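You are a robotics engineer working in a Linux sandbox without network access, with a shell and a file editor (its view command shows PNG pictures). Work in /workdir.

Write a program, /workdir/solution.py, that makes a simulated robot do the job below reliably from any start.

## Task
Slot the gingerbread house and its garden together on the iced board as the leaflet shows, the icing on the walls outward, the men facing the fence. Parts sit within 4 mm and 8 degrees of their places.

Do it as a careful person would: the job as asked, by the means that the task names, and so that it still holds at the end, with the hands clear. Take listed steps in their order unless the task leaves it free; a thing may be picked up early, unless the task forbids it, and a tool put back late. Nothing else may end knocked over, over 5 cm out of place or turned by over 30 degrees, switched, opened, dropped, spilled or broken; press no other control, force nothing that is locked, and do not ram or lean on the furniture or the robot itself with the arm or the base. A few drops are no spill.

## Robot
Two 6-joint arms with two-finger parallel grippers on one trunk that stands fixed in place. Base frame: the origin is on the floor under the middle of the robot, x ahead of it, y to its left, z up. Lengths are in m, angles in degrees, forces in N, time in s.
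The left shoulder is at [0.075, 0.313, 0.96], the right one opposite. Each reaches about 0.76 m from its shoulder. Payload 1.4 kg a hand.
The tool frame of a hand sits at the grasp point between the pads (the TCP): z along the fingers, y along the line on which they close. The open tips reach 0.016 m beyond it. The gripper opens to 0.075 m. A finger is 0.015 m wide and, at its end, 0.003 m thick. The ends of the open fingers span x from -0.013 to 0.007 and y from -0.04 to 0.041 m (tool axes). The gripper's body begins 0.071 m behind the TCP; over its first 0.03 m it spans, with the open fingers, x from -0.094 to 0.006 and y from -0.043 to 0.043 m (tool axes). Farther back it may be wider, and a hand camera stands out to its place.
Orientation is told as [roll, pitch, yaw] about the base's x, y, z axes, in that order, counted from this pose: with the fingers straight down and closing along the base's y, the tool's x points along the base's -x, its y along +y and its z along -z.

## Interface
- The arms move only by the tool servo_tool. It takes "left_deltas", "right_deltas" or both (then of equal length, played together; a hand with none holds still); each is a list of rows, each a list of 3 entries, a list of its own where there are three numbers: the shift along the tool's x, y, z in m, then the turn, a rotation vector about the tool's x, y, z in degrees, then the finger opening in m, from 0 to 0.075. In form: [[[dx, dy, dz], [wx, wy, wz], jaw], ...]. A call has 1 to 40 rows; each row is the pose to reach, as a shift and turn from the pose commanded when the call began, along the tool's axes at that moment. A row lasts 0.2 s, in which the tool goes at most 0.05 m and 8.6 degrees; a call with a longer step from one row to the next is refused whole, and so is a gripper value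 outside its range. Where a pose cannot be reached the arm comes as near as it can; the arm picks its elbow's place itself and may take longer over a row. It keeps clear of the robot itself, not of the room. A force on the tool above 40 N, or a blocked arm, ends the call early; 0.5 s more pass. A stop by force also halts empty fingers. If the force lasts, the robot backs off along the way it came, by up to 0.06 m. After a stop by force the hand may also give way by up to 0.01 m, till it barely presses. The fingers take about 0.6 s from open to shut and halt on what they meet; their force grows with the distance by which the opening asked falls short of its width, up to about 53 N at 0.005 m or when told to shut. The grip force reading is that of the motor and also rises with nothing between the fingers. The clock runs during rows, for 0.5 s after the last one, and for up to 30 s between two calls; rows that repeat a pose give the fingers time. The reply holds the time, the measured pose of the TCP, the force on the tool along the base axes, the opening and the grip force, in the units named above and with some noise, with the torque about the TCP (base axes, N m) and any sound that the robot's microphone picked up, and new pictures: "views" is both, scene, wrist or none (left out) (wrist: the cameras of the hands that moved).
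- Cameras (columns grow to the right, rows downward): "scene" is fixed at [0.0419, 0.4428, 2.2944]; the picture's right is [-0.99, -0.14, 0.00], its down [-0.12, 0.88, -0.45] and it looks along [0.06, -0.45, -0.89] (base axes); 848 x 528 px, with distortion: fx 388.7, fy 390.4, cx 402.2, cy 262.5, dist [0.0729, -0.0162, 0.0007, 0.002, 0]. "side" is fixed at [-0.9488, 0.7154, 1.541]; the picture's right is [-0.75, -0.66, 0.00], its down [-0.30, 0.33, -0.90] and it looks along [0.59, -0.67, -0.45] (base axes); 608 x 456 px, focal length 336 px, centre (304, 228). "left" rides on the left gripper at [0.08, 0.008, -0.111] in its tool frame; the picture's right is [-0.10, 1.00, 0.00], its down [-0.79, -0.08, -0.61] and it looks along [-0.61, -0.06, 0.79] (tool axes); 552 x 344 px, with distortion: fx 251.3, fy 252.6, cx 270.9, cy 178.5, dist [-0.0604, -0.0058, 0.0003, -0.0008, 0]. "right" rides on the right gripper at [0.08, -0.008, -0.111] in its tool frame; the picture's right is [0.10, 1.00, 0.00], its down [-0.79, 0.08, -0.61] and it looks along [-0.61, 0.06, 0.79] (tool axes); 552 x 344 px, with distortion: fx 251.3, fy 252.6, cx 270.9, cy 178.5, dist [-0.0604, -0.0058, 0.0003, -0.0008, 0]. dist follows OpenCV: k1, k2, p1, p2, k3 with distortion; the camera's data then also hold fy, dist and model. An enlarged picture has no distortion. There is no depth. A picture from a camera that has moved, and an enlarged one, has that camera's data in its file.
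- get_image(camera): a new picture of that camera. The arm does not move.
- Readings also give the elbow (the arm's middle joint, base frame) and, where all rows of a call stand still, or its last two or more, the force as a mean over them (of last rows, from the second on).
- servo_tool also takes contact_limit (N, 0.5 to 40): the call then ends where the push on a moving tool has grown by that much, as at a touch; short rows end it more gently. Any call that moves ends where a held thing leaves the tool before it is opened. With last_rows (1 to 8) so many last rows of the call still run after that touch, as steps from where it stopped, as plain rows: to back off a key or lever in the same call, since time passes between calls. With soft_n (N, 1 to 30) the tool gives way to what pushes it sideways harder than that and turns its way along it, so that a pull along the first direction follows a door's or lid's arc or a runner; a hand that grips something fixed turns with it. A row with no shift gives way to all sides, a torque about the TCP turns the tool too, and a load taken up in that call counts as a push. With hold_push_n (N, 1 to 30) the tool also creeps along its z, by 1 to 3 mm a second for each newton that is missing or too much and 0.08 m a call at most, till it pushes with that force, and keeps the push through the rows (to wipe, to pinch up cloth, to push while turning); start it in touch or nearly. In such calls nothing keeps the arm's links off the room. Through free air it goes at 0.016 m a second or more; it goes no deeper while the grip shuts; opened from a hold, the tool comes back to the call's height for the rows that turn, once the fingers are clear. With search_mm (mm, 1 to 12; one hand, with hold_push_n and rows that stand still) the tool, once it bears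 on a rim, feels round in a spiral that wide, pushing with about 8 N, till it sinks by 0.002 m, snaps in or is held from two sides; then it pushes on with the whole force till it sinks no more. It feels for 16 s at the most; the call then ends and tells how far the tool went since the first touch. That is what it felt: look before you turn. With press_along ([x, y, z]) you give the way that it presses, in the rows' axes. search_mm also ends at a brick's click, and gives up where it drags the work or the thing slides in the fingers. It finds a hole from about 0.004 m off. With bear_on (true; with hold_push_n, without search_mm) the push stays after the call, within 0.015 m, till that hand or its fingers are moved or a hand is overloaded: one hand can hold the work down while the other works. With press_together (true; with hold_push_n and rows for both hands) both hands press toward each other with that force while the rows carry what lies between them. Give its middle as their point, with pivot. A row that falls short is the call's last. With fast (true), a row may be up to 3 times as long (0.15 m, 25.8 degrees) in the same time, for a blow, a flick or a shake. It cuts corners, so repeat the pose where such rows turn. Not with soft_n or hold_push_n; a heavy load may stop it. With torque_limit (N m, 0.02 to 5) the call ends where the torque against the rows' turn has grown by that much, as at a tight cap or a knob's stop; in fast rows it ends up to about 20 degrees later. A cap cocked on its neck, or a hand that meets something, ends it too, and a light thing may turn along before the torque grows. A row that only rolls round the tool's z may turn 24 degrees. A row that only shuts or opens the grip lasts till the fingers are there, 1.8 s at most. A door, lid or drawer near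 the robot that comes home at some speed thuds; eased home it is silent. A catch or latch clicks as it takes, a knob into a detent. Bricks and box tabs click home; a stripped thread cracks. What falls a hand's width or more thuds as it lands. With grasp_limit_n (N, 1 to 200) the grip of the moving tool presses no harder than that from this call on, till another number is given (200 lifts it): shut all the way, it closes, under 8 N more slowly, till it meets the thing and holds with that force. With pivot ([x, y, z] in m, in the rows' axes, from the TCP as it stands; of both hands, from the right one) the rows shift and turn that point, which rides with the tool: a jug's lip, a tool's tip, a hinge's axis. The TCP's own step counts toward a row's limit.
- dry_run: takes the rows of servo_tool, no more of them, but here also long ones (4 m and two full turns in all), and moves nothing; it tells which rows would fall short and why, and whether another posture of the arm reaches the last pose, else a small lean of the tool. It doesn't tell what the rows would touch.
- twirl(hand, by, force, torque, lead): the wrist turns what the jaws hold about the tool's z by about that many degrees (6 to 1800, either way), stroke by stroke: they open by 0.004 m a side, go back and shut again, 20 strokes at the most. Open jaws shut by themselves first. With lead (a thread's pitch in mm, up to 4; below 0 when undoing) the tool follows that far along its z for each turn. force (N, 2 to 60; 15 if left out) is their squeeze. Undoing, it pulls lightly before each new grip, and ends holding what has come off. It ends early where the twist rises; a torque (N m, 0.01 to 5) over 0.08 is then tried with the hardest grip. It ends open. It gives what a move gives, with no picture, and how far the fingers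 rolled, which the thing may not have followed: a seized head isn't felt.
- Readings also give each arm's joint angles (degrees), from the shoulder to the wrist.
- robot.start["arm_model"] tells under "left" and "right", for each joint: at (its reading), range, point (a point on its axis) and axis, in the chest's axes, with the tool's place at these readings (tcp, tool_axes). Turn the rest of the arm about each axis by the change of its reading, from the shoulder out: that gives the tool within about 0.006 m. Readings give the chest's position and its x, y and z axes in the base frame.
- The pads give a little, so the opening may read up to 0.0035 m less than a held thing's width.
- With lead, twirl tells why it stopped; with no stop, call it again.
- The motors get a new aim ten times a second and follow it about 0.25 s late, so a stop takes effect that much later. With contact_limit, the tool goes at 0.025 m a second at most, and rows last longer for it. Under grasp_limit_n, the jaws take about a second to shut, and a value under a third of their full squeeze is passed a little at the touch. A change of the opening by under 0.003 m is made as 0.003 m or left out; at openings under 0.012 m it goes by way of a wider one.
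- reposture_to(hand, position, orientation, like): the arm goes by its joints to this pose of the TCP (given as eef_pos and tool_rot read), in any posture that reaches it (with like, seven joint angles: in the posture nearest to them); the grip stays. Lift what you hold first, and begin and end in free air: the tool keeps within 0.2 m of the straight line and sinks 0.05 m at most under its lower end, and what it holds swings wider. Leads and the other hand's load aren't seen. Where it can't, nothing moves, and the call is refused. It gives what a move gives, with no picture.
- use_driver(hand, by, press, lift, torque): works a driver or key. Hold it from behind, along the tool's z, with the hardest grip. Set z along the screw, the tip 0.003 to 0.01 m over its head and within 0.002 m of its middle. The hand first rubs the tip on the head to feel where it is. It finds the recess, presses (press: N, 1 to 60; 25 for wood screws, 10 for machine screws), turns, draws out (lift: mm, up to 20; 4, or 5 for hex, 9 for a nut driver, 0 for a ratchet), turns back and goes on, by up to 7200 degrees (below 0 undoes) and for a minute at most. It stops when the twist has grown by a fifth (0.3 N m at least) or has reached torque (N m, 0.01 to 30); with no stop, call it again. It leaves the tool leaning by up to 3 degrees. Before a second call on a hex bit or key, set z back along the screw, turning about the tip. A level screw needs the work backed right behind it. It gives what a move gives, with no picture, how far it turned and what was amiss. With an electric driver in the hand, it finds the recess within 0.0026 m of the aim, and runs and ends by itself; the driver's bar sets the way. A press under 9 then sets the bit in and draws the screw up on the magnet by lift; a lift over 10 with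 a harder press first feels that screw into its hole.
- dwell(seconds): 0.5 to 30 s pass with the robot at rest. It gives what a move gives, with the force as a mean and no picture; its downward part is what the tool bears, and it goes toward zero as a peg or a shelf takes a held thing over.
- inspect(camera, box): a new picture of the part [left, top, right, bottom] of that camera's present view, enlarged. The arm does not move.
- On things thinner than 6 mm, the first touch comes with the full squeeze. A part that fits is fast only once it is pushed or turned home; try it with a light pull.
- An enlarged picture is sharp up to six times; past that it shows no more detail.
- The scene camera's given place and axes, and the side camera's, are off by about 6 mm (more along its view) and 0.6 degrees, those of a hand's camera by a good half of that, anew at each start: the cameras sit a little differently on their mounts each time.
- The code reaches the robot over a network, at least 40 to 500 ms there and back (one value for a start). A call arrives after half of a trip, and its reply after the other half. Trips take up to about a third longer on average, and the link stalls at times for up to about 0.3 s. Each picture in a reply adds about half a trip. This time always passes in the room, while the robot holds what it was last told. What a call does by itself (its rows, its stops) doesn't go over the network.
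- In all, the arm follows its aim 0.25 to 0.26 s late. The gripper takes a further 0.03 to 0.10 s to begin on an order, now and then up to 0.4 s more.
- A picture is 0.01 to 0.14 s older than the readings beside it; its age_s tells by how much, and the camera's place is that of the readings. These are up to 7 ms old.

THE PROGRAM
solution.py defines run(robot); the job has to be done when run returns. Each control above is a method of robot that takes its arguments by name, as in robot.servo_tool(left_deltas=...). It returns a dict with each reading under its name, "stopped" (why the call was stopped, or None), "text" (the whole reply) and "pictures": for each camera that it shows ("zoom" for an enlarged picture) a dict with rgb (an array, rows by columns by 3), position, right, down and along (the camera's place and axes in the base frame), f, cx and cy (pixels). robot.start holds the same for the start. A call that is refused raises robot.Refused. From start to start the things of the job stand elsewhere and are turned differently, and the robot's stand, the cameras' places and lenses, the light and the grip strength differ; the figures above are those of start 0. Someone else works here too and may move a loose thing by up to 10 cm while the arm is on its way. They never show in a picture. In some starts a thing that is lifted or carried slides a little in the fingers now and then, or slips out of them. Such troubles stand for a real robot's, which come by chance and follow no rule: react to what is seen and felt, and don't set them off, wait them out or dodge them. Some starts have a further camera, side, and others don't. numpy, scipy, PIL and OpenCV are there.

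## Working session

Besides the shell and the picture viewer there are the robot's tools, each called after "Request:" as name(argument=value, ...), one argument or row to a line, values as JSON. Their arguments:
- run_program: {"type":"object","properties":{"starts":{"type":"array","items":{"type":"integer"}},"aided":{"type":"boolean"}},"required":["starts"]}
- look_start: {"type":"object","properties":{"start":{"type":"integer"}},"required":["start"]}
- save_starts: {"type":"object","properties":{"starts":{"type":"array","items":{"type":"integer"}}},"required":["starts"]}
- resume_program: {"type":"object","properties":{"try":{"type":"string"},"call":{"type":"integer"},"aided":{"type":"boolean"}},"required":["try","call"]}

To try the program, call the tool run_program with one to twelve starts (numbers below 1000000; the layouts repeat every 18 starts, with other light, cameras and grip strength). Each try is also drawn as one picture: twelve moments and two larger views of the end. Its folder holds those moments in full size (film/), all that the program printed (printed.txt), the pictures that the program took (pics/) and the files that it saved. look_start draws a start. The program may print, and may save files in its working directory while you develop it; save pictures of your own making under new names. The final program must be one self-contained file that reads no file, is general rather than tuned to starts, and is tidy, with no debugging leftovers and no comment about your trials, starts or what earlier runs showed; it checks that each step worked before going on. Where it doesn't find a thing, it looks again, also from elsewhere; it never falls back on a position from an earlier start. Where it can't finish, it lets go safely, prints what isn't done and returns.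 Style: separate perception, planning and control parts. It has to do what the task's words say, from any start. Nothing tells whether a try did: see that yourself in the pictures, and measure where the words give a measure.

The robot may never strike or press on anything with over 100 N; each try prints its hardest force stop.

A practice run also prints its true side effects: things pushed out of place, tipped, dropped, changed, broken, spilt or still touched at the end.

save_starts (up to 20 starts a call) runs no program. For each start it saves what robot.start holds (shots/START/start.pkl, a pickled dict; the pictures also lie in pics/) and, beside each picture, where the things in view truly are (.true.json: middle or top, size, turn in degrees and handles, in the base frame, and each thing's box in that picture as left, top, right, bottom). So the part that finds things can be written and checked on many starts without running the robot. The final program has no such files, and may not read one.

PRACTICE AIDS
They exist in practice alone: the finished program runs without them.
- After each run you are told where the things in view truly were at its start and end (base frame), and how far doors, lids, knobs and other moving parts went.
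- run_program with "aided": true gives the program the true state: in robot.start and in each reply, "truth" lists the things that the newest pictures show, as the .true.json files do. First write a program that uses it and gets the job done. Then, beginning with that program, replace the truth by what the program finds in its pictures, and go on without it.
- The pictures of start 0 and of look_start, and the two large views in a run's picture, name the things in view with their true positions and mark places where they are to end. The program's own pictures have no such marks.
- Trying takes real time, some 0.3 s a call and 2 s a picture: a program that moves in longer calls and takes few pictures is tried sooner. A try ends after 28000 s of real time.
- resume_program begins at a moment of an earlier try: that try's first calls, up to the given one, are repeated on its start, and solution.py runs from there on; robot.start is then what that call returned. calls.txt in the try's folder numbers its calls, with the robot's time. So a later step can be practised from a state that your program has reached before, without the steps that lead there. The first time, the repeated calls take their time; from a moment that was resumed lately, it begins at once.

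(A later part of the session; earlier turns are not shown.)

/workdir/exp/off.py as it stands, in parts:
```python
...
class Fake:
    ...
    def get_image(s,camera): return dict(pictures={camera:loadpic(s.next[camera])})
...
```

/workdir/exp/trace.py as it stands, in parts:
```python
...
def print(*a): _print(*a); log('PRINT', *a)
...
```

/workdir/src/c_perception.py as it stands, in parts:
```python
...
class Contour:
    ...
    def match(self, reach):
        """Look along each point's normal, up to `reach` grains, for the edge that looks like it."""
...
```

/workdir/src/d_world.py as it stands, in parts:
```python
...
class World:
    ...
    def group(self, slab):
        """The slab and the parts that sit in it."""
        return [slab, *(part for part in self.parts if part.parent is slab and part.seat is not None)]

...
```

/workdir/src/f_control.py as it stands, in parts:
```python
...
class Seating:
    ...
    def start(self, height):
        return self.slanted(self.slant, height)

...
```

View /workdir/runs/039_start614/film.png

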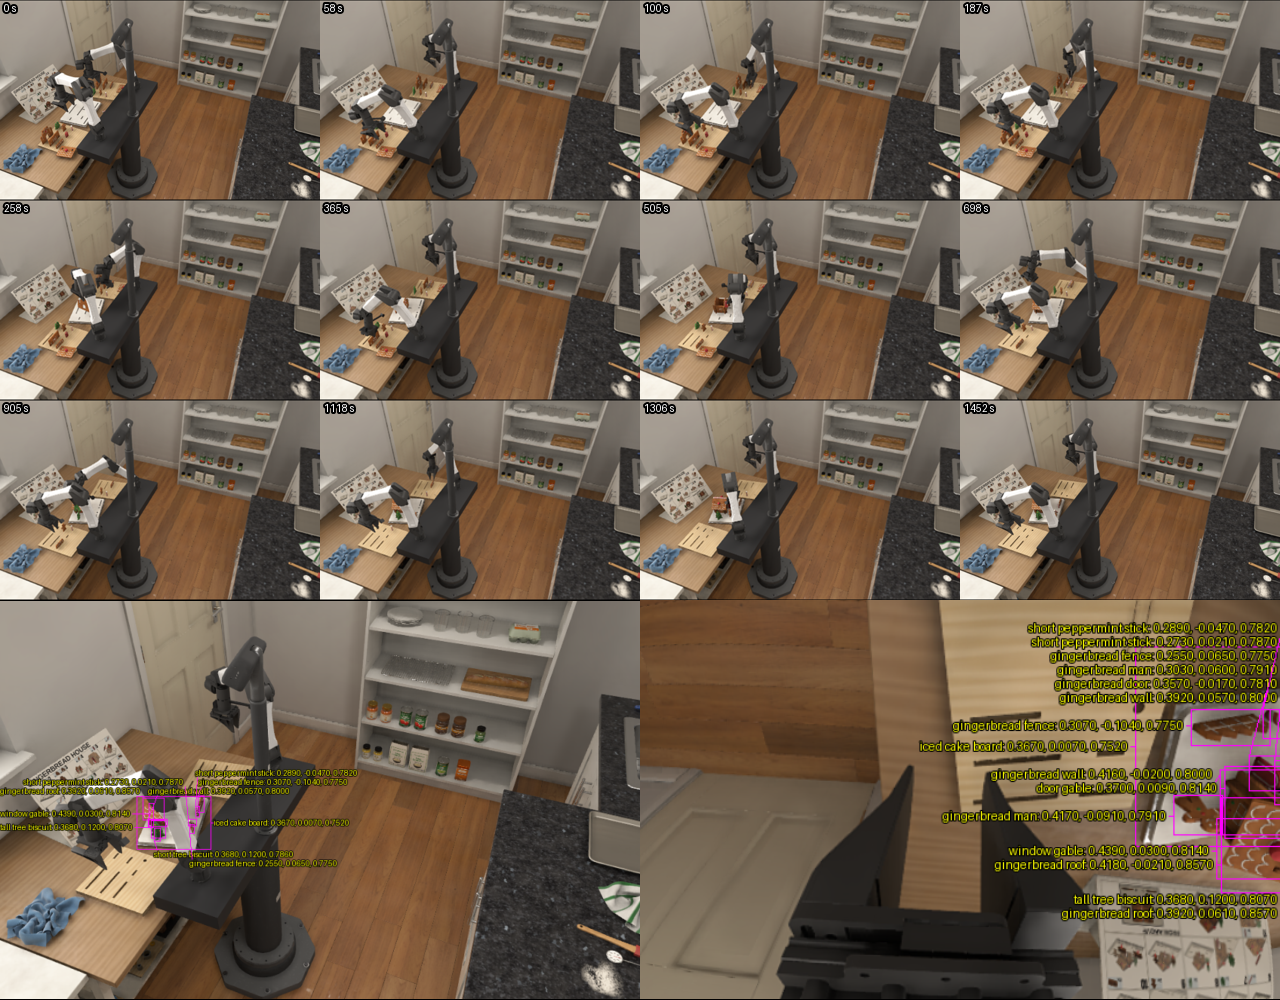

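View /workdir/runs/039_start624/film.png

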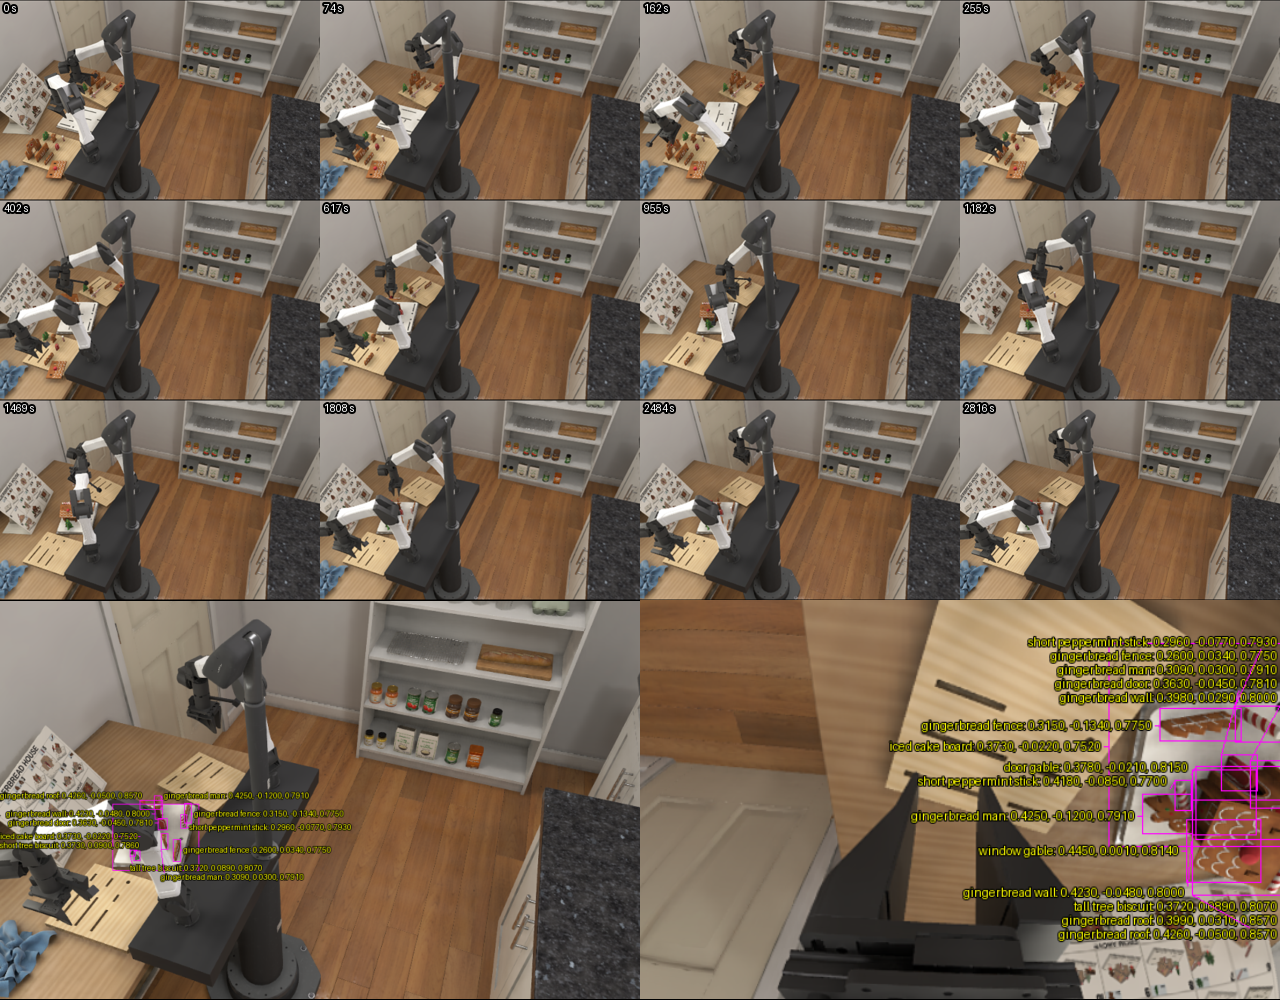

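```bash
cd /workdir && sed -n 244,373p src/f_control.py; sed -n 180,266p src/b_kit.py; grep -n "POST\|RIDGE_STICK" src/b_kit.py | head
```

```text
class Seating:
    """Works a held part down into its place. Heights, shifts and forces are in the axes of that place."""

    PRESS, NUDGE = 1.6, 1.8

    def __init__(self, arm, part, slab, goal):
        self.arm, self.part, self.slab, self.goal = arm, part, slab, goal
        self.slant, self.aim, self.final = Slant(), np.zeros(3), slab.shape is BOARD
        self.slack = 0.003 if self.final else 0.006

    def tool(self, height, shift=0.0, turn=(0, 0, 0), corner=np.zeros(3)):
        """The tool's pose with the part so high over its place, shifted, and turned about a corner."""
        moved = from_step(np.r_[corner + self.aim + shift + height * UP, turn]) @ pose(*-corner)
        return self.slab.world @ self.goal @ moved @ inverse(self.arm.held)

    def slanted(self, slant, height, share=1.0):
        return self.tool(height, -slant.setbacks.sum(0), slant.turn * share, slant.corner)

    def start(self, height):
        return self.slanted(self.slant, height)

    def offset(self):
        """How far the corner that goes first is from its place."""
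        return apply(inverse(self.slab.world @ self.goal) @ self.part.world, self.slant.corner) - self.slant.corner

    def height(self):
        return self.offset()[2]

    def push(self, steps):
        axes = (self.slab.world @ self.goal)[:3, :3]
        self.arm.push(apply(self.arm.held, self.slant.corner), [(T, axes @ force, rows) for T, force, rows in steps])

    def sink(self, level, slant, presses=()):
        """Go down step by step to a height. Returns False if the part sticks above it, also to a light press
        and to these harder ones."""
        step, forces, stage = max(0.0045, self.part.kind.entry / 6), (0, self.PRESS, *presses), 0
        while self.height() > level + 0.002:
            before, force = self.height(), forces[stage]
            height = max(before - (0.002 if force else step), level - 0.001)
            self.push([(self.slanted(slant, height), -force * UP, 2 if force <= self.PRESS else 4)])
            if before - self.height() > min(step, before - level) / 2:
                stage *= force > self.PRESS
            elif force == forces[-1]:
                return False
            else:
                stage += 1
        return True

    def hover(self):
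        """Hold the part, slanted, just over its opening. Returns whether it gets there."""
        height = self.part.kind.entry + 0.005
        self.arm.line(self.start(max(height, self.height() - 0.008)), pace=0.008)
        if not self.sink(height + 0.002, self.slant):
            return False
        self.arm.settle(self.start(height), apply(self.arm.held, self.part.kind.foot), 0.003)
        return True

    def enter(self):
        """Set the low corner into the opening, slide it up to the sides, and set the part upright."""
        slant, level = self.slant, self.part.kind.entry
        shift, down = -slant.setbacks.sum(0), -self.PRESS * UP
        steps = [(self.start(level - 0.002), 0 * UP, 3), (self.start(level - 0.002), down / 2, 1)]
        for way, setback in zip(slant.ways, slant.setbacks):
            shift = shift + setback + way * MM
            T = self.tool(level - 0.0025, shift, slant.turn, slant.corner)
            steps += [(T, self.NUDGE * way + down / 2, 4), (T, self.NUDGE * way + down / 2, 1),
                      (T, 0.3 * self.NUDGE * way + down, 2)]
        upright = self.tool(level - 0.004, shift, corner=slant.corner)
        self.push(steps + [(upright, 0.3 * self.NUDGE * slant.ways.sum(0) + down, 4)])

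    def allow_for_slide(self):
        """A part that meets something just above its opening has slid down in the fingers by so much.
        Returns False if it is too high for that."""
        above = self.height() - self.part.kind.entry
        if 0.003 < above < 0.016:
            down = -above * (self.slab.world @ self.goal)[:3, 2] @ self.arm.tool.world[:3, :3]
            self.arm.hold.local = shifted(self.arm.hold.local, down)
        return above < 0.016

    def sweep(self, way):
        """A part has come to lie on top of its pegs. Set it down well to one side and slide it across under a light
        press: the pegs go along as far as their play lets them, and then it finds them."""
        way = way * np.copysign(1, self.offset() @ way)
        self.arm.line(self.tool(self.part.kind.entry + 0.005, self.offset() * [1, 1, 0]), pace=0.005)
        self.aim = -0.006 * way
        if self.hover():
            self.sink(0, Slant())
            for reach in np.arange(-2, 15, 4) * MM:
                if self.height() < self.slack or self.offset() @ way < reach - 0.011:
                    break
                onward = self.tool(self.height() - 0.002, reach * way - self.aim)
                self.push([(onward, self.PRESS * (0.4 * way - UP), 5)])
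            self.aim = -0.0015 * way
            self.arm.line(self.tool(self.height()), pace=0.003)
            self.sink(0, Slant())

    def work_home(self):
        """Bring the part in; where it sticks, lift it a little and try beside that spot. Returns whether it is home."""
        kind, slides = self.part.kind, len(self.slant.ways) > 0
        lead = self.final * self.part.follows() @ self.goal[:3, :3] * [1, 1, 0]
        for self.aim in lead + kind.pecks:
            if self.height() < kind.entry - 0.009:
                self.arm.line(self.tool(self.height() + 0.006), pace=0.004)
            elif not (self.hover() or slides and self.allow_for_slide() and self.hover()):
                return False
            elif slides:
                self.enter()
            self.sink(0, Slant(), kind.presses if self.height() < kind.entry + 0.002 else ())
            if self.height() < self.slack:
                return True
        if kind.pegged and self.final:
            self.sweep(kind.ridge)
        return self.height() < self.slack

    def lies_home(self):
        """Whether all of the part's foot is down in its place."""
        foot = self.part.kind.foot
        off = apply(inverse(self.slab.world @ self.goal) @ self.part.world, foot) - foot
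        return off[:, 2].max() < self.slack + 0.0005 and np.abs(off).max() < 0.008

    def set_straight(self, past):
        """Bring the top of a part that is home to where it belongs, and with it the parts that it rests on. As these
        have play, go a little past that: by so much at the most."""
        self.aim, self.slant = np.zeros(3), Slant()
        height = self.height()
        off = (self.arm.tool.world - self.tool(height))[:3, 3] @ (self.slab.world @ self.goal)[:3, :3] * [1, 1, 0]
        self.aim = -unit(off) * min(np.linalg.norm(off) / 4, past)
        for _ in range(3):
            if np.linalg.norm((self.tool(self.height()) - self.arm.tool.world)[:3, 3]) > 0.0013:
                self.arm.line(self.tool(height), pace=0.003)
    and its x that leave it as it was. It comes down along its z: it is clear of everything `rise` above its place,
    and meets its opening `entry` above it, at one of the `slants`. Where it sticks, it is tried at the `pecks` (x, y)
    beside that. pegged: it goes over pegs. presses: the forces to try if it is a tight fit. joint: the point at which
    it meets the parts under it. play: the spread of its pose when it is in its place. leans: how far it may lean once
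    it has tipped in its slot, and upright: how far it may be left leaning. ridge: the axis along which it shifts when
    the gables under it have tipped. stances: the roll and pitch at which it may lie about, the flat one first.
    """

    def __init__(self, shape, pinch, edges=(), slants=(Slant(),), turns=(0,), rolls=(0,), rise=22, entry=SLOT_DEPTH,
                 pecks=(), pegged=False, presses=(), joint=(0, 0, 34), play=((0.5, 0.5, 0.4), (2, 0.4, 0.5)),
                 leans=(6, 12), upright=6, ridge=None,
                 stances=((90, 0), (0, 0), (22, 0), (45, 0), (68, 0), (108, 0), (0, 90))):
        self.shape, self.pinch, self.slants, self.pegged, self.ridge = shape, pinch, slants, pegged, ridge
        self.pinches = [pinch, *(by_faces(shape) if pinch.thin else ()), *edges]
        self.rise, self.entry, self.joint = rise * MM, entry * MM, np.array(joint) * MM
        self.pecks = np.array([(x, y, 0) for x, y in ((0, 0), *pecks)]) * MM
        self.play, self.leans, self.upright, self.presses = spread(*play), np.array(leans) * DEG, upright * DEG, presses
        self.turns = np.array([pose(yaw=turn * DEG, roll=roll * DEG) for turn in turns for roll in rolls])
        corners = box_points(shape.box[0], [*shape.box[1, :2], shape.box[0, 2]], 1)
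        self.foot = np.array([(ROOF_HOLE, y, 0) for y in (-36, 36)]) * MM if pegged else corners
        self.one_sided = len(turns) == 1 and shape is not ROOF
        self.stances = [self._lying(*stance) for stance in stances]
        level = ((0, 0), (90, 0), (-90, 0), (0, 90), (0, -90)) if edges else ((0, 0),)
        self.resting = [self._lying(*stance) for stance in level]

    def _lying(self, roll, pitch):
        """The part's pose when it lies at these angles with its middle over the origin of a level frame."""
        T = pose(pitch=pitch * DEG, roll=roll * DEG)
        return shifted(T, -np.r_[apply(T, self.shape.middle)[:2], apply(T, self.shape.points)[:, 2].min()])

    def leanings(self):
        """The poses, from its seat, in which it may be left when it has tipped, or the parts under it have."""
        if self.ridge is not None:
            return [pose(*self.ridge * shift * MM) for shift in (-4.5, 4.5, -9, 9, -13.5, 13.5)]
        return [pose(z=0.006, roll=side * lean) @ pose(z=-0.006) for lean in self.leans for side in (-1, 1)]

    def hangings(self):
        """The poses, from its seat, in which it may be left too high: all of it, or either end."""
        depth, size = min(self.entry, SLOT_DEPTH * MM), np.ptp(self.shape.box, axis=0)[:2]
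        tip = np.eye(3)[1 - size.argmax()] * min(depth / size.max(), 8 * DEG)
        return [pose(z=depth), *(from_step(np.r_[UP * depth / 2, side * tip]) for side in (0, -1, 1))]


class Part(Body):
    """A piece of the kit. `home` is its place in its hand's rack and `goal` its place on the board, where it may
    rest on other parts and lie over still others. `seat` is the place in which it now sits, if any. It is `checked`
    if it has been seen to sit well on the board since it was last touched."""

    def __init__(self, name, kind, hand, home, goal, rests_on=(), lies_over=()):
        super().__init__(name, kind.shape)
        self.kind, self.hand, self.goal = kind, hand, goal
        self.rests_on, self.covers = rests_on, [*rests_on, *lies_over]
        self.lies = self.shape in (ROOF, RIDGE_STICK)
        self.home = placed(SIDES[hand] * home[0], *home[1:])
        self.found, self.checked, self.lost_at = False, False, None
        self.seat = None if self.lies else self.home

    @property
    def fitted(self):
        return self.seat is not None and self.parent.shape is BOARD

    @property
    def middle(self):
        return apply(self.world, self.shape.middle)

    def follows(self):
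        """The shift by which the parts that it rests on have taken its goal along."""
        point = apply(self.goal, self.kind.joint)
        moves = [apply(each.local @ inverse(each.seat), point) - point for each in self.rests_on if each.fitted]
        return np.mean(moves or [0 * point], axis=0) * [1, 1, 0]

    def misplacement(self):
        """How far its middle is from that of its seat, and the turn between them, in the seat's axes."""
        off, middle = inverse(self.seat) @ self.local, self.shape.middle
        return apply(off, middle) - middle, to_step(off)[3:]

    def is_down(self):
        shift, turn = self.misplacement()
        loose = np.eye(3)[1] if self.kind.ridge is None else self.kind.ridge
        aside = np.linalg.norm((shift * (1 - 0.7 * loose))[:2])
        return abs(shift[2]) < 0.003 and aside < 0.005 and abs(turn[1]) < 6 * DEG

    def sits(self):
        shift, turn = self.misplacement()
        return np.linalg.norm(shift) < 0.003 and np.linalg.norm(turn) < 6 * DEG and abs(turn[0]) < self.kind.upright


63:POST = Shape(Prism(arc(0, 0, 6), [], "z", 0, 60, CANDY))
64:RIDGE_STICK = Shape(Prism(arc(0, 0, 6), [], "x", -50, 50, CANDY))
232:        self.lies = self.shape in (ROOF, RIDGE_STICK)
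282:        Kind(RIDGE_STICK,
283:             Pinch(RIDGE_STICK, [(x, 0) for x in (0, -18, 18, -37, 37, -44, 44)], 12, tilt=40, room=-2.5, tips=5),
298:        Kind(POST, Pinch(POST, [(0, 52)], 12, 24, headings=any_way, tilt=30),
299:             by_edges(POST, 12, (0, 14), (0, 30), (0, 46), tips=6),
323:        Part("ridge stick", kinds[RIDGE_STICK], "right", (115, -195, 6, 90), placed(0, 40, APEX + foot + 7, 90), roofs),
330:        Part("left post", kinds[POST], "left", (135, -115, foot), placed(-28, -90, foot)),
331:        Part("right post", kinds[POST], "right", (135, -115, foot), placed(28, -90, foot))]
```

```bash
cd /workdir && cat > solution.py <<'E'
def run(robot):
    print(robot.start.get("time_s"), robot.start.get("left_eef_pos"), robot.start.get("right_eef_pos"))
    for t in robot.start.get("truth", []):
        if "stick" in t["name"]: print(t)
    for c in ("left", "right", "scene"):
        r = robot.get_image(camera=c)
        for t in r.get("truth", []):
            if "stick" in t["name"]: print(c, t)
E
python - <<'E'
import re
for s in (614,624):
    L=[l.split() for l in open(f'/workdir/runs/039_start{s}/calls.txt') if re.match(r' *\d',l)]
    print(s,' '.join(('%s@%s:'%(l[0],l[1].split('.')[0]) if i%10==0 else '')+{'servo_tool':'s','get_image':'G','inspect':'i','reposture_to':'R'}[l[3]] for i,l in enumerate(L) if (1100<float(l[1])<1460 if s==614 else 1150<float(l[1])<1750)).replace(' s','s').replace(' G','G').replace(' i','i'))
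E
```

```text
614 671@1100:sssssGissG 681@1119:ssssssssss 691@1134:ssGGissGss 701@1151:ssssssssGi 711@1166:ssGsssssss 721@1179:sssssGGiss 731@1199:Gsssssssss 741@1216:ssssssssss 751@1236:ssssssssss 761@1249:ssssGisGis 771@1270:GisGsGisGi 781@1289:sGisGsssss 791@1302:sssssGisGi 801@1317:sGissGssss 811@1333:ssssssssGG 821@1350:issGssssss 831@1371:ssssssGiss 841@1390:GGiiiiiiii 851@1396:iiissGGiii 861@1410:iiiiiiissG 871@1423:issGissGis 881@1442:GisGis
624 sGissG 651@1163:ssssssssss 661@1178:ssGGissGss 671@1199:ssssssssss 681@1215:GissGsssss 691@1233:sssssssGGi 701@1252:ssGsssssss 711@1273:ssssssssss 721@1294:sssssssssG 731@1310:Gissssssss 741@1327:ssssssssss 751@1346:sssssGissG 761@1362:isGisGisGi 771@1380:sGisGisGii 781@1400:isGisGisss 791@1429:ssssssssss 801@1449:sGGisssGss 811@1473:ssssssssss 821@1487:ssssGGissG 831@1515:ssssssssss 841@1540:GissGGiiii 851@1557:iiiiiiissG 861@1569:GiiiiiiisG 871@1576:isGisGssss 881@1598:ssssssssss 891@1617:sGisGisGss 901@1632:ssssssssss 911@1644:sssssGissG 921@1667:isGisGssss 931@1693:ssssssssss 941@1711:sGissGisGi 951@1735:ssGis
```

Request:
resume_program(
  try="039_start614",
  call=885,
  aided=true,
)

```text
start 614: the program ran to its end; ended at 1446 s after 3 calls; force stops 0; side effects: none; picture: runs/040_start614/film.png
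truly, at the start (base frame, m): iced cake board middle [0.404, 0.038, 0.752], turned -85.0 degrees; door gable middle [0.464, 0.375, 0.807], turned -90.0 degrees; window gable middle [0.444, -0.312, 0.807], turned -80.0 degrees; gingerbread wall middle [0.404, 0.375, 0.781], turned -90.0 degrees; gingerbread wall middle [0.385, -0.323, 0.781], turned -80.0 degrees; gingerbread door middle [0.349, 0.305, 0.774], turned -90.0 degrees; short tree biscuit middle [0.464, 0.26, 0.779], turned -90.0 degrees; tall tree biscuit middle [0.424, -0.199, 0.788], turned -80.0 degrees; gingerbread man middle [0.404, 0.26, 0.784], turned -90.0 degrees; gingerbread man middle [0.365, -0.209, 0.784], turned -80.0 degrees; gingerbread fence middle [0.349, 0.39, 0.768], turned -90.0 degrees; gingerbread fence middle [0.333, -0.347, 0.768], turned -80.0 degrees; short peppermint stick middle [0.349, 0.24, 0.775], turned -90.0 degrees; short peppermint stick middle [0.307, -0.199, 0.775], turned -80.0 degrees; gingerbread roof middle [0.268, 0.428, 0.769], turned 101.0 degrees; gingerbread roof middle [0.222, -0.345, 0.769], turned 11.0 degrees
truly, at the end (base frame, m): iced cake board middle [0.367, 0.007, 0.752], turned -73.0 degrees; door gable middle [0.37, 0.009, 0.814], turned -73.0 degrees; window gable middle [0.439, 0.03, 0.814], turned 107.0 degrees; gingerbread wall middle [0.392, 0.057, 0.8], turned -163.0 degrees; gingerbread wall middle [0.416, -0.02, 0.8], turned 17.0 degrees; gingerbread door middle [0.357, -0.017, 0.781], turned 17.0 degrees; short tree biscuit middle [0.368, 0.12, 0.786], turned -73.0 degrees; tall tree biscuit middle [0.368, 0.12, 0.807], turned 17.0 degrees; gingerbread man middle [0.303, 0.06, 0.791], turned -73.0 degrees; gingerbread man middle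 [0.417, -0.091, 0.791], turned -73.0 degrees; gingerbread fence middle [0.255, 0.065, 0.775], turned -73.0 degrees; gingerbread fence middle [0.307, -0.104, 0.775], turned -73.0 degrees; short peppermint stick middle [0.273, 0.021, 0.787], turned -140.0 degrees; short peppermint stick middle [0.289, -0.047, 0.782], turned -58.0 degrees; gingerbread roof middle [0.392, 0.061, 0.857], turned 107.0 degrees; gingerbread roof middle [0.418, -0.021, 0.857], turned -73.0 degrees
1446.1 [0.2429, -0.0479, 0.8721] [0.2964, -0.4236, 0.9605]
{'name': 'short peppermint stick', 'centre': [0.273, 0.021, 0.787], 'size': [0.012, 0.012, 0.06], 'yaw': -140.0, 'tilt': 33, 'foot_top_z': [0.757, 0.816]}
{'name': 'short peppermint stick', 'centre': [0.289, -0.047, 0.782], 'size': [0.012, 0.012, 0.06], 'yaw': -58.0, 'tilt': 0, 'foot_top_z': [0.752, 0.812]}
left {'name': 'short peppermint stick', 'centre': [0.273, 0.021, 0.787], 'size': [0.012, 0.012, 0.06], 'yaw': -140.0, 'tilt': 33, 'foot_top_z': [0.757, 0.816]}
left {'name': 'short peppermint stick', 'centre': [0.289, -0.047, 0.782], 'size': [0.012, 0.012, 0.06], 'yaw': -58.0, 'tilt': 0, 'foot_top_z': [0.752, 0.812]}
right {'name': 'short peppermint stick', 'centre': [0.273, 0.021, 0.787], 'size': [0.012, 0.012, 0.06], 'yaw': -140.0, 'tilt': 33, 'foot_top_z': [0.757, 0.816]}
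right {'name': 'short peppermint stick', 'centre': [0.289, -0.047, 0.782], 'size': [0.012, 0.012, 0.06], 'yaw': -58.0, 'tilt': 0, 'foot_top_z': [0.752, 0.812]}
scene {'name': 'short peppermint stick', 'centre': [0.273, 0.021, 0.787], 'size': [0.012, 0.012, 0.06], 'yaw': -140.0, 'tilt': 33, 'foot_top_z': [0.757, 0.816]}
scene {'name': 'short peppermint stick', 'centre': [0.289, -0.047, 0.782], 'size': [0.012, 0.012, 0.06], 'yaw': -58.0, 'tilt': 0, 'foot_top_z': [0.752, 0.812]}
```

```bash
cd /workdir; ls runs/040_start614/ runs/040_start614/pics | head -30; ls runs/040_start614/pics | wc -l; for s in 504 511 506; do grep -n -A26 "> work_home" runs/038_start$s/log.txt | tail -62 | grep -E "push|line|work_home|examine|set_jaw" | cut -c1-130; echo; done | head -120
```

```text
runs/040_start614/:
calls.txt
film
film.png
pics
printed.txt
solution.py

runs/040_start614/pics:
943_zoom.json
943_zoom.png
944_left.json
944_left.png
945_right.json
945_right.png
946_scene.json
946_scene.png
8
696- 1457       set_jaw  11.2 
704: 1480    > work_home 
705- 1482     line  [1.0 0.0 21.3 9.8 -9.8 0.2] 
706- 1483     line  [1.9 3.7 19.6 10.4 -10.0 0.1] 
707- 1487      push  [-0.4 -0.3 10.8 0.4 -0.2 0.1] 
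709- 1489     push  [-0.5 0.8 10.3 0.3 -0.1 0.1] 
710- 1490     push  [-0.3 0.5 9.9 0.3 -0.1 0.1] 
711- 1492     push  [0.8 0.1 6.4 0.2 -0.3 0.0] 
712- 1494     push  [1.1 -0.4 5.3 0.2 -0.4 0.0] 
713- 1495     push  [1.2 -0.3 1.9 0.2 -0.4 0.0] 
714- 1495    work_home  True 
716- 1498     set_jaw  36.0 
720- 1502   examine left left post 0.91 [0.1 -0.1 0.2 0.2 0.2 -0.0] sits #109 
729- 1523       set_jaw  11.5 
737: 1549    > work_home 
738- 1551     line  [-1.8 0.5 19.9 0.0 13.7 -0.1] 
739- 1555      push  [-0.5 0.2 12.2 0.2 0.6 0.1] 
741- 1556     push  [-0.9 -0.1 12.1 0.1 0.5 -0.1] 
742- 1558     push  [-0.6 -0.2 12.0 0.1 0.4 -0.1] 
743- 1560     push  [0.3 -1.5 10.2 -0.2 0.0 -0.0] 
744- 1561     push  [0.7 -1.5 6.8 -0.2 -0.1 -0.0] 
745- 1563     push  [0.5 -1.6 3.3 -0.3 -0.1 -0.0] 
746- 1565     push  [0.5 -1.5 1.6 -0.2 -0.0 -0.0] 
747- 1565    work_home  True 
748- 1566      line  [-1.4 0.9 3.0 0.0 0.4 0.0] 
750- 1568     set_jaw  36.0 
754- 1574   examine right right post 0.96 [0.7 -0.5 0.5 0.6 1.4 -0.0] sits #113 
759- 1584   examine left left roof 0.83 [1.2 -2.4 0.8 0.4 0.0 0.4] sits #114 
760- 1584   examine left right roof 0.59 [0.4 2.0 -0.2 -0.5 0.2 -0.2] sits #115 
761- 1584   examine left ridge stick 0.85 [0.9 0.2 0.1 0.0 0.2 0.1] sits #116 
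762- 1584   examine left short tree 0.81 [-0.4 0.5 0.2 -0.3 -0.1 -0.8] sits #117 
763- 1584   examine left tall tree 0.70 [-1.3 -0.8 -0.9 2.6 -1.0 0.2] sits #118 

600- 1119       set_jaw  11.7 
608: 1142    > work_home 
609- 1144     line  [2.5 2.8 20.9 9.8 -10.1 0.2] 
610- 1148      push  [-0.2 -0.8 10.7 0.1 -0.4 0.2] 
612- 1149     push  [0.1 0.6 11.0 -0.0 -0.2 0.2] 
613- 1150     push  [0.5 -0.3 10.5 -0.1 -0.3 0.1] 
614- 1152     push  [1.9 -0.8 6.3 -0.3 -0.5 0.1] 
615- 1154     push  [2.5 -0.6 3.8 -0.0 -0.7 0.1] 
616- 1155     push  [2.1 -1.0 3.1 -0.1 -0.6 0.1] 
617- 1157     push  [2.4 -0.9 -1.1 -0.2 -0.7 0.1] 
618- 1157    work_home  True 
619- 1158      line  [0.0 -0.5 0.7 -0.1 -0.2 0.2] 
621- 1160     set_jaw  36.0 
625- 1166   examine left left post 0.96 [-0.0 -0.2 0.3 0.3 -0.1 -0.0] sits #99 
634- 1184       set_jaw  11.1 
640: 1197    > work_home 
641- 1200     line  [-2.3 -0.1 20.0 -0.2 13.8 -0.1] 
642- 1204      push  [1.0 -0.1 10.2 0.3 0.1 -0.0] 
644- 1205     push  [0.9 0.1 9.5 0.1 0.1 -0.1] 
645- 1206     push  [0.5 -0.2 9.4 0.0 0.1 -0.1] 
646- 1208     push  [1.4 -1.9 6.1 -0.3 -0.3 -0.0] 
647- 1210     push  [1.2 -1.2 4.4 -0.2 -0.3 -0.0] 
648- 1211     push  [1.3 -1.5 1.4 -0.3 -0.3 -0.0] 
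649- 1211    work_home  True 
650- 1212      line  [0.1 0.1 2.7 -0.2 -0.0 -0.0] 
652- 1214     set_jaw  36.0 
655- 1217   examine left right post 0.86 [0.3 0.2 1.0 -0.1 0.3 -0.0] sits #102 
661- 1226   examine left left roof 0.89 [1.8 -1.3 0.4 0.1 0.2 0.2] sits #104 
662- 1226   examine left right roof 0.63 [0.3 -0.5 -0.6 -0.2 -0.0 0.1] sits #105 
663- 1226   examine left ridge stick 0.94 [0.8 0.8 0.2 0.0 -0.1 0.2] sits #106 
664- 1226   examine left short tree 0.63 [0.1 0.1 -0.5 0.0 -0.4 -0.7] sits #107 
665- 1226   examine left tall tree 0.75 [0.5 0.1 0.6 0.3 -0.6 0.0] sits #108 
666- 1226   examine left left man 0.63 [-0.2 -0.1 6.0 1.8 -0.1 -0.5] OFF #109 

623- 1147       set_jaw  11.4 
631: 1168    > work_home 
632- 1170     line  [2.0 2.6 22.1 9.9 -9.8 -0.3] 
633- 1171     line  [2.7 2.0 19.4 9.8 -10.0 -0.1] 
634- 1175      push  [0.7 -1.2 10.4 -0.0 -0.5 0.4] 
636- 1176     push  [0.8 -0.2 9.9 0.0 -0.3 0.1] 
637- 1177     push  [1.0 -0.5 9.6 -0.0 -0.3 0.0] 
638- 1178     push  [1.8 -1.6 6.0 -0.5 -0.4 0.0] 
639- 1180     push  [1.5 -1.4 5.3 -0.4 -0.4 0.0] 
640- 1182     push  [1.9 -1.9 2.0 -0.4 -0.5 0.0] 
641- 1182    work_home  True 
642- 1183      line  [0.3 -0.8 2.7 -0.2 -0.1 0.0] 
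644- 1184     set_jaw  36.1 
648- 1190   examine left left post 0.93 [-0.1 0.6 1.1 -0.9 0.5 -0.0] sits #104 
657- 1208       set_jaw  11.4 
666: 1229    > work_home 
667- 1233     line  [-2.1 -0.1 21.2 -0.2 14.0 -0.1] 
668- 1237      push  [-0.3 0.4 10.7 0.1 0.4 -0.0] 
670- 1238     push  [-0.3 0.5 10.7 0.3 -0.1 -0.0] 
671- 1240     push  [-0.5 0.4 10.5 0.3 -0.0 0.1] 
672- 1241     push  [-0.8 -1.0 6.7 -0.2 0.4 -0.1] 
673- 1243     push  [-1.3 -0.7 5.3 -0.0 0.5 0.0] 
674- 1244     push  [-1.1 -1.8 0.4 -0.2 0.4 0.0] 
675- 1244    work_home  True 
676- 1245      line  [-0.3 0.2 1.8 -0.1 0.0 0.0] 
678- 1247     set_jaw  36.1 
682- 1254   examine right right post 0.91 [-0.4 -0.7 0.3 0.9 0.5 0.0] sits #109 
687- 1264   examine left left roof 0.86 [0.6 1.6 -0.4 0.1 0.3 0.2] sits #110 
688- 1264   examine left right roof 0.69 [1.4 -1.4 0.5 -0.4 -0.1 -0.1] sits #111 
689- 1264   examine left ridge stick 0.95 [-1.3 -0.3 0.3 0.0 -0.0 0.2] sits #112 
690- 1264   examine left short tree 0.43 [0.3 0.2 -0.4 0.1 0.7 -0.3] sits #113 
691- 1264   examine left tall tree 0.56 [-0.6 -0.8 -0.7 0.9 -0.4 -0.3] sits #114 
692- 1264   examine left left man 0.68 [-0.5 0.2 0.7 -0.4 -0.2 -0.1] sits #115 
```

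```bash
cd /workdir; cat src/[a-y]_*.py > solution.py; cat > exp/posts.py <<'E'
import sys,glob,re
for r in sys.argv[1:]:
  for f in sorted(glob.glob(f'runs/{r}_start*/log.txt')):
    cur=None
    for l in open(f):
        w=l.split()
        m=re.search(r'> carry (left|right) post board',l)
        if m: cur=[f.split('/')[1][:3]+'/'+f.split('start')[1].split('/')[0],m.group(1)[0]]; hs=[]; al=[]
        if cur is None: continue
        if ' align ' in l:
            m=re.search(r'align (\S+) (\S+) .* (True|False) (\S+) hold \[(.*?)\]',l)
            if m and not al: al.append('%s[%s]'%(m.group(4),m.group(5)))
        if len(w)>1 and w[1]=='push': hs.append([float(x) for x in re.search(r'\[(.*?)\]',l).group(1).split()])
        if re.search(r'^\s*\d+\s+carry (left|right) post',l):
            print(*cur,*al,'n',len(hs),'first',hs[0][:3] if hs else '', 'h',' '.join('%.0f'%h[2] for h in hs[1:]) if len(hs)>8 else '%.1f'%hs[-1][2] if hs else ''); cur=None
E
python exp/posts.py 033 034 036 037 038 > /tmp/p.txt; wc -l /tmp/p.txt; awk '{for(i=1;i<=NF;i++) if($i=="n") print $(i+1)}' /tmp/p.txt | sort -n | uniq -c | tr '\n' ';'; echo; awk '{for(i=1;i<=NF;i++) if($i=="n" && $(i+1)>9) print}' /tmp/p.txt | cut -c1-220; tail -24 /tmp/p.txt | cut -c1-150
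```

```text
96 /tmp/p.txt
      1 4;     15 5;     42 6;     21 7;      7 8;      1 11;      1 13;      2 14;      1 15;      2 20;      2 21;      1 33;
033/120 r 0.75[-1.8 0.0 -1.3 -0.0 0.7 -0.0] n 21 first [-3.4, 0.9, 19.6] h 13 13 13 12 12 11 11 12 13 13 12 12 11 11 11 10 10 6 5 0
033/121 l 0.64[-1.2 0.0 0.5 -0.1 -0.2 0.0] n 13 first [-3.9, -2.1, 12.4] h 13 13 11 11 10 10 10 10 10 5 4 -1
033/123 r 0.76[-0.7 0.1 -1.0 -0.1 0.7 -0.0] n 20 first [-1.1, 0.5, 13.4] h 14 13 12 12 11 10 13 13 13 12 12 11 10 11 11 10 6 4 1
034/202 l 0.70[0.4 -0.1 -0.1 0.1 -0.5 0.1] n 14 first [2.2, 2.0, 19.8] h 12 13 12 11 11 11 10 10 10 8 5 3 -1
036/318 l 0.69[-0.6 0.0 -0.4 -0.1 0.2 0.1] n 33 first [2.5, 5.7, 26.7] h 24 23 20 13 13 13 11 11 11 10 13 13 13 11 11 10 10 12 13 12 11 10 10 10 13 13 12 9 9 6 6 0
036/318 r 0.80[-1.3 0.4 -1.4 -0.6 0.6 -0.0] n 21 first [-3.6, 0.6, 20.1] h 14 14 14 12 12 11 11 14 14 14 12 12 11 11 11 11 11 8 6 2
037/318 r 0.77[0.5 0.4 -1.2 -0.5 0.0 -0.1] n 20 first [-1.0, -0.3, 13.3] h 13 13 12 12 11 10 13 13 13 12 11 11 10 10 10 10 8 4 -1
037/400 l 0.64[-1.7 0.1 -0.3 -0.2 0.2 0.0] n 15 first [2.7, 2.2, 22.4] h 12 12 12 11 10 10 10 10 10 10 7 6 4 -2
037/405 l 0.79[0.5 0.0 -0.3 -0.2 -0.3 0.0] n 14 first [0.8, 1.3, 12.3] h 12 12 10 10 9 9 10 9 9 6 6 3 -1
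037/416 l 0.73[-0.1 -0.1 0.1 0.0 0.7 0.0] n 11 first [0.2, 0.9, 12.2] h 12 12 10 10 10 9 9 7 6 0
038/504 l 0.79[-0.8 -0.1 -1.6 0.2 -0.1 0.0] n 6 first [-0.4, -0.3, 10.8] h 1.9
038/504 r 0.67[0.4 0.2 -1.1 -0.2 -0.7 0.0] n 7 first [-0.5, 0.2, 12.2] h 1.6
038/505 l 0.65[-0.7 0.1 -1.1 -0.1 0.3 0.0] n 6 first [-0.7, -0.4, 11.1] h 0.2
038/505 r 0.78[1.5 -0.0 -1.0 -0.1 0.1 -0.0] n 5 first [0.4, 0.1, 11.3] h 1.7
038/506 l 0.61[0.1 -0.1 -1.0 0.1 0.1 0.0] n 6 first [0.7, -1.2, 10.4] h 2.0
038/506 r 0.76[-2.2 0.1 -0.3 -0.1 0.2 -0.0] n 6 first [-0.3, 0.4, 10.7] h 0.4
038/507 l 0.71[-1.2 0.1 -0.8 -0.3 0.2 0.0] n 5 first [-0.4, -0.9, 10.6] h 1.5
038/507 r 0.81[-1.2 0.2 -1.8 -0.3 0.7 -0.0] n 7 first [-2.4, -0.3, 19.7] h 1.5
038/509 l 0.65[-0.9 0.2 -0.6 -0.3 -0.3 0.0] n 8 first [2.7, 2.4, 20.2] h -0.8
038/509 r 0.78[-1.3 0.2 -1.8 -0.3 0.5 -0.0] n 7 first [-1.9, -0.1, 19.6] h 0.9
038/510 l 0.46[0.1 -0.1 0.5 -0.1 -0.1 -0.0] n 6 first [-2.2, -1.0, 9.5] h -0.0
038/510 r 0.74[-1.5 -0.0 -0.5 0.1 1.3 -0.0] n 5 first [-1.2, -0.3, 10.4] h 0.9
038/511 l 0.72[-1.1 -0.0 -0.4 -0.2 -0.6 -0.0] n 7 first [-0.2, -0.8, 10.7] h -1.1
038/511 r 0.84[-0.5 -0.0 -0.9 0.0 0.0 -0.1] n 6 first [1.0, -0.1, 10.2] h 1.4
038/512 l 0.66[0.4 0.0 -0.6 -0.0 -0.0 0.0] n 5 first [-1.2, -1.1, 9.9] h 0.2
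038/512 r 0.87[-1.6 -0.1 -0.3 0.1 0.7 -0.0] n 7 first [-0.0, 0.2, 10.4] h -0.6
038/515 l 0.72[-0.1 0.1 0.3 -0.2 -0.1 -0.0] n 5 first [-0.7, -1.1, 9.3] h 0.7
038/515 r 0.82[-1.4 0.0 -1.0 -0.0 0.6 0.1] n 6 first [-0.4, 0.1, 10.9] h 0.9
038/517 l 0.62[-1.1 0.0 0.8 -0.2 -0.9 -0.0] n 6 first [-0.8, -0.1, 9.7] h -0.8
038/517 r 0.81[0.2 0.0 -1.0 0.0 -0.0 0.1] n 8 first [2.5, -0.6, 19.0] h -0.5
038/520 l 0.75[-0.2 0.0 0.1 -0.0 -0.1 0.0] n 6 first [0.4, 0.0, 10.9] h 0.8
038/520 r 0.84[-0.9 0.1 -1.7 -0.1 0.3 -0.0] n 6 first [0.6, 0.2, 11.5] h 0.8
038/521 l 0.47[-0.9 -0.0 -0.5 -0.0 0.6 -0.0] n 7 first [-0.3, -0.1, 11.0] h -0.3
038/521 r 0.73[-1.3 0.2 -0.2 -0.4 0.7 -0.0] n 4 first [1.2, 0.1, 9.3] h 1.7
```

```bash
cd /workdir && cat exp/trace.py | cut -c1-260; cat exp/exam.py
```

```text
# ---------- development tracing (not part of the final file) ----------
import time, traceback, pickle, os
np.set_printoptions(precision=1, suppress=True, linewidth=200)
LOG = open('log.txt', 'w', buffering=1); DEV = dict(t=0, n=0, B=None, goal=None, calls=0, depth=0)
_print = print
def log(*a): _print('%5.0f' % DEV['t'], ' ' * DEV['depth'], *a, file=LOG)
def mmdeg(s): return '[%s]' % ' '.join('%.1f' % v for v in np.r_[s[:3] / MM, s[3:] / DEG])
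def overlay(pic, contours, name, k=2):
    im = cv2.resize(np.clip(pic.rgb, 0, 255).astype('u1'), None, fx=k, fy=k, interpolation=cv2.INTER_CUBIC)
    for c in contours:
        if c.picture is pic and len(c.points):
            for p, m, s, cr in zip(c.pixels(), c.misfit(), c.strength, c.crease):
                col = ((0, 200, 255) if cr else (0, 255, 0)) if s > 0.1 and abs(m) < 1.3 else (255, 0, 255)
                cv2.circle(im, (int((p[0] * k - .5) * 16), int((p[1] * k - .5) * 16)), 16, col, -1, cv2.LINE_AA, 4)
    cv2.imwrite('o_%s.jpg' % name, im[:, :, ::-1], [1, 85])
def traced(cls, name, after=None, before=None):
    f = getattr(cls, name)
    def g(self, *a, **k):
        names = ' '.join(x.name for x in a if hasattr(x, 'name'))
        if before: log('>', name, names); before(self, *a)
        t = time.process_time(); DEV['depth'] += 1
        try: r = f(self, *a, **k)
        finally: DEV['depth'] -= 1
        if after:
            s = after(self, r, *a)
            if s is not None: log(name, names, s, '(%.1fs)' % (time.process_time() - t) if time.process_time() - t > .6 else '')
        return r
    setattr(cls, name, g)
_fit_init = Fit.__init__
def fit_init(self, pictures, *a, **k): _fit_init(self, pictures, *a, **k); DEV['fit'] = self; self.pictures = pictures; self.pic_list = pictures
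Fit.__init__ = fit_init
_enl = Eyes.enlarged
def enlarged(self, arm, points): DEV['zoom'] = _enl(self, arm, points); return DEV['zoom']
Eyes.enlarged = enlarged
def shot(arm, tag, extra=()):
    DEV['n'] += 1; B = DEV['B']; scene = B.world.scene(); z = DEV.get('zoom')
    for pic, end in ((B.eyes.latest[arm], ''), (z, '_z')):
        if pic is None or pic.camera is not arm.camera: continue
        cs = [Contour(pic, b, scene) for b in scene if b.shape is not GRIPPER]
        for c in cs: c.match(3)
        overlay(pic, cs, '%03d_%s%s' % (DEV['n'], tag, end))
        if end: DEV['zoom'] = None
    return '#%d' % DEV['n']
def err(arm):
    if arm.load is None or DEV['goal'] is None: return None
    return mmdeg(gap(DEV['slab'].world @ DEV['goal'], arm.load.world))
def slabs(s): return '%.3f %.3f %.1f' % (*s.world[:2, 3], yaw_of(s.world) / DEG)
_read = Arm.read
import re
def read(self, reply):
    if reply is not DEV.get('reply') and 'text' in reply:
        odd = [l for l in reply['text'].splitlines() if not re.match(r'(time_s|left_|right_|chest|picture|(left|right) joints allow|$)', l)]
        if odd and DEV['B']: log('TEXT', odd)
    _read(self, reply); DEV['t'] = reply['time_s']; DEV['calls'] += 1; DEV['reply'] = reply
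Arm.read = read
traced(Eyes, '_fit_slab', lambda s, r, *a: DEV.setdefault('q', []).append('%.2f' % r.score))
traced(Eyes, '_fit_lying', lambda s, r, *a: DEV.setdefault('q', []).append('%.2f' % r[0]))
_best = best_of
def best_of(fits):
    f = _best(fits); DEV['best'] = f.score if f else 0; return f
def quals(): return ','.join(DEV.pop('q', []))
traced(Eyes, 'track', lambda s, r, arm, slab: '%s %s %s res %s' % (r, quals(), slabs(slab), mmdeg(to_step(arm.residual))) + ('' if r else shot(arm, 'track')))
traced(Eyes, 'find', lambda s, r, arm, slab, *a: '%s %s %s %s %s' % (r, quals(), slabs(slab), arm.offsets / DEG, shot(arm, 'find')))
traced(Eyes, 'find_loose', lambda s, r, arm, part, *a: '%s %s %s z%.3f %s' % (r, quals(), slabs(part), part.world[2, 3], shot(arm, 'loose')))
traced(Eyes, 'refit_loose', lambda s, r, arm, part, *a: '%s %s mid %s yaw %.0f up %s %s' % (r, quals(), part.middle / MM, yaw_of(part.world) / DEG, part.world[2, :3] * 100, shot(arm, 'refit')))
traced(Eyes, '_turned_round', lambda s, r, *a: '%s' % r)
traced(Eyes, 'refit_held', lambda s, r, arm, part: '%.2f res %s %s' % (DEV['best'], mmdeg(to_step(arm.residual)), shot(arm, 'held')))
traced(Eyes, 'refit_seated', lambda s, r, arm, part: '%s %.2f %s %s' % (r, DEV['fit'].score, mmdeg(gap(part.seat, part.local)), '' if r else shot(arm, 'refit')))
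traced(Eyes, 'examine', lambda s, r, arm, part: '%.2f %s %s %s' % (r, mmdeg(np.r_[part.misplacement()]), 'sits' if part.sits() else 'OFF', shot(arm, 'exam')))
traced(Eyes, 'align', lambda s, r, arm, w, part, *a: '%s %.2f hold %s %s %s %s' % (r, DEV['fit'].quality(part) if part in DEV['fit'].tallies else -1, mmdeg(to_step(arm.hold.local)), ' '.join(mmdeg(gap(p.seat, p.local)) for p in part.rests_on if p.fitted), shot
traced(Seating, 'set_straight', lambda s, r, *a: mmdeg(gap(s.tool(s.height()), s.arm.tool.world)))
traced(Builder, 'advance', lambda s, r, p: 'checked' if p.checked else 'open', lambda s, *a: None)
traced(Builder, 'straighten', lambda s, r, *a: 'done', lambda s, p: DEV.update(goal=p.seat, slab=p.parent))
traced(Seating, 'sweep', lambda s, r, *a: s.offset() / MM, lambda s, *a: None)
traced(Seating, 'lies_home', lambda s, r: '%s %s' % (r, err(s.arm)))
traced(Seating, 'enter', lambda s, r: '%s corner %s aim %s' % (s.height() < 0.01, s.offset() / MM, s.aim[:2] / MM))
traced(Arm, 'push', lambda s, r, *a: err(s))
traced(Arm, 'line', lambda s, r, *a: err(s))
traced(Arm, 'shut', lambda s, r, *a: '%.1f' % (s.opening / MM))
traced(Arm, 'set_jaw', lambda s, r, *a: '%.1f' % (s.opening / MM))
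def pname(k, p): return 'std' if p is k.pinch else ('edge%d' if p.dip else 'face%d') % k.pinches.index(p)
def gname(part, r): return r and '%s %s score %.1f lean %.0f open %.0f' % (r.arm.name, pname(part.kind, r.pinch), r.score, np.arccos(min(1, -r.pose[:3, 2] @ r.pinch.way)) / DEG, r.opening / MM)
traced(Builder, 'grasp', None, lambda s, part, r, *a: log('  grip', gname(part, r), a))
traced(Planner, 'choose_meeting', lambda s, r, g, *a: gname(g.load, r[1]))
traced(Builder, 'hand_over', lambda s, r, *a: 'done', lambda s, *a: None)
traced(Builder, 'review', lambda s, r: [p.name for p in s.world.pending()], lambda s: None)
traced(Builder, 'find', lambda s, r, *a: 'done', lambda s, *a: None)
traced(Planner, 'choose_view', lambda s, r, *a: '')
traced(Seating, 'work_home', lambda s, r: r, lambda s: None)
traced(Builder, 'bring_over', lambda s, r, st: DEV.update(goal=st.goal, slab=st.slab))
traced(Builder, 'let_go', lambda s, r, *a: DEV.update(goal=None))
traced(Builder, 'recover', lambda s, r: DEV.update(goal=None))
traced(Builder, 'carry', lambda s, r, *a: 'done', lambda s, *a: None)
traced(Builder, 'slide', lambda s, r, slab, way: slabs(slab), lambda s, slab, way: log('  from', slabs(slab), 'to', way[-1][:2, 3] * 1e3))
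traced(Planner, 'choose_handle', lambda s, r, *a: '%s %s lean %.0f n %d' % (r.arm.name, r.pose[:3, 3] * 1e3, np.arcsin(r.pose[2, 0]) / DEG, r.count))
def print(*a): _print(*a); log('PRINT', *a)
SN = open('snaps.pkl', 'wb')
class Counted:
    def __init__(s, r): s.r, s.n, s.start, s.Refused = r, 0, r.start, r.Refused
    def __getattr__(s, name):
        def f(**k):
            s.n += 1; r = getattr(s.r, name)(**k)
            if name in ('get_image', 'inspect'): DEV['pic'] = s.n; snap('pic', call=s.n, cam=k['camera'], zoom=name == 'inspect')
            return r
        return f
def snap(tag, **k): pickle.dump(dict(tag=tag, t=DEV['t'], n=DEV['n'], at=DEV['B'].eyes.robot.n, s=snap_take(DEV['B']), **k), SN); SN.flush()
traced(Builder, 'grasp', None, lambda s, part, *a: snap('pick', part=part.name))
def run(robot):
    robot = Counted(robot); B = DEV['B'] = Builder(robot); t0 = time.time()
    try: main(B)
    except Exception: log(traceback.format_exc()); print(traceback.format_exc().splitlines()[-1])
    print('t %.0f calls %d real %.0f cpu %.0f' % (DEV['t'], DEV['calls'], time.time() - t0, time.process_time()), 'fitted:', ''.join('0?1'[int(p.fitted) + int(p.fitted and p not in B.world.pending())] for p in B.world.parts))
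def main(B):
    undone = B.build(); B.tidy_up(); print('undone', [p.name for p in undone])
JL = []
_follow = Arm.follow
def follow(self, path, free=False):
    m0 = self.motors.copy(); j0 = self.joints.copy(); _follow(self, path, free)
    JL.append(dict(t=DEV['t'], h=self.name, m0=m0, m=self.motors.copy(), c=self.told[self].copy(), free=free, want=path[-1] - j0, miss=self.joints - path[-1], n=len(path), load=self.load is not None, lag=self.friction.extra.copy()))
    if len(JL) % 20 == 0: pickle.dump(JL, open('joints.pkl', 'wb'))
Arm.follow = follow
traced(Seating, 'allow_for_slide', lambda s, r: '%s %s' % (r, mmdeg(to_step(s.arm.hold.local))))
"best examine score before each 'advance X checked', and all straightenings"
import sys,re,glob,collections,numpy as np
S=collections.defaultdict(list)
for r in sys.argv[1:]:
  for f in sorted(glob.glob(f'runs/{r}_start*/log.txt')):
    cur=[];roof=False;name=f.split('/')[1]
    for l in open(f):
        m=re.match(r' *(\d+)  > advance (.*)',l)
        if m: cur=[];part=m[2].strip()
        m=re.match(r' *(\d+) +examine (left|right) (.*) (\d\.\d\d) (\[.*\]) (\w+)',l)
        if m and m[3]==part: cur.append((float(m[4]),m[5]))
        if re.match(r' *\d+  advance right roof checked',l): roof=True
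        m=re.match(r' *(\d+)  advance (.*) checked',l)
        if m and cur: S[re.sub('left |right ','',m[2])].append((max(cur)[0],name,m[1]))
        m=re.match(r' *(\d+) +> straighten (.*)',l)
        if m: print(name,m[1],m[2].strip(),'ROOFED' if roof else '',' '.join('%.2f%s'%c for c in cur[-3:]))
for k,v in S.items():
    v.sort(); print(k,len(v),'median',v[len(v)//2][0],[(a,b[:3]+b[9:],c) for a,b,c in v[:4]])
```

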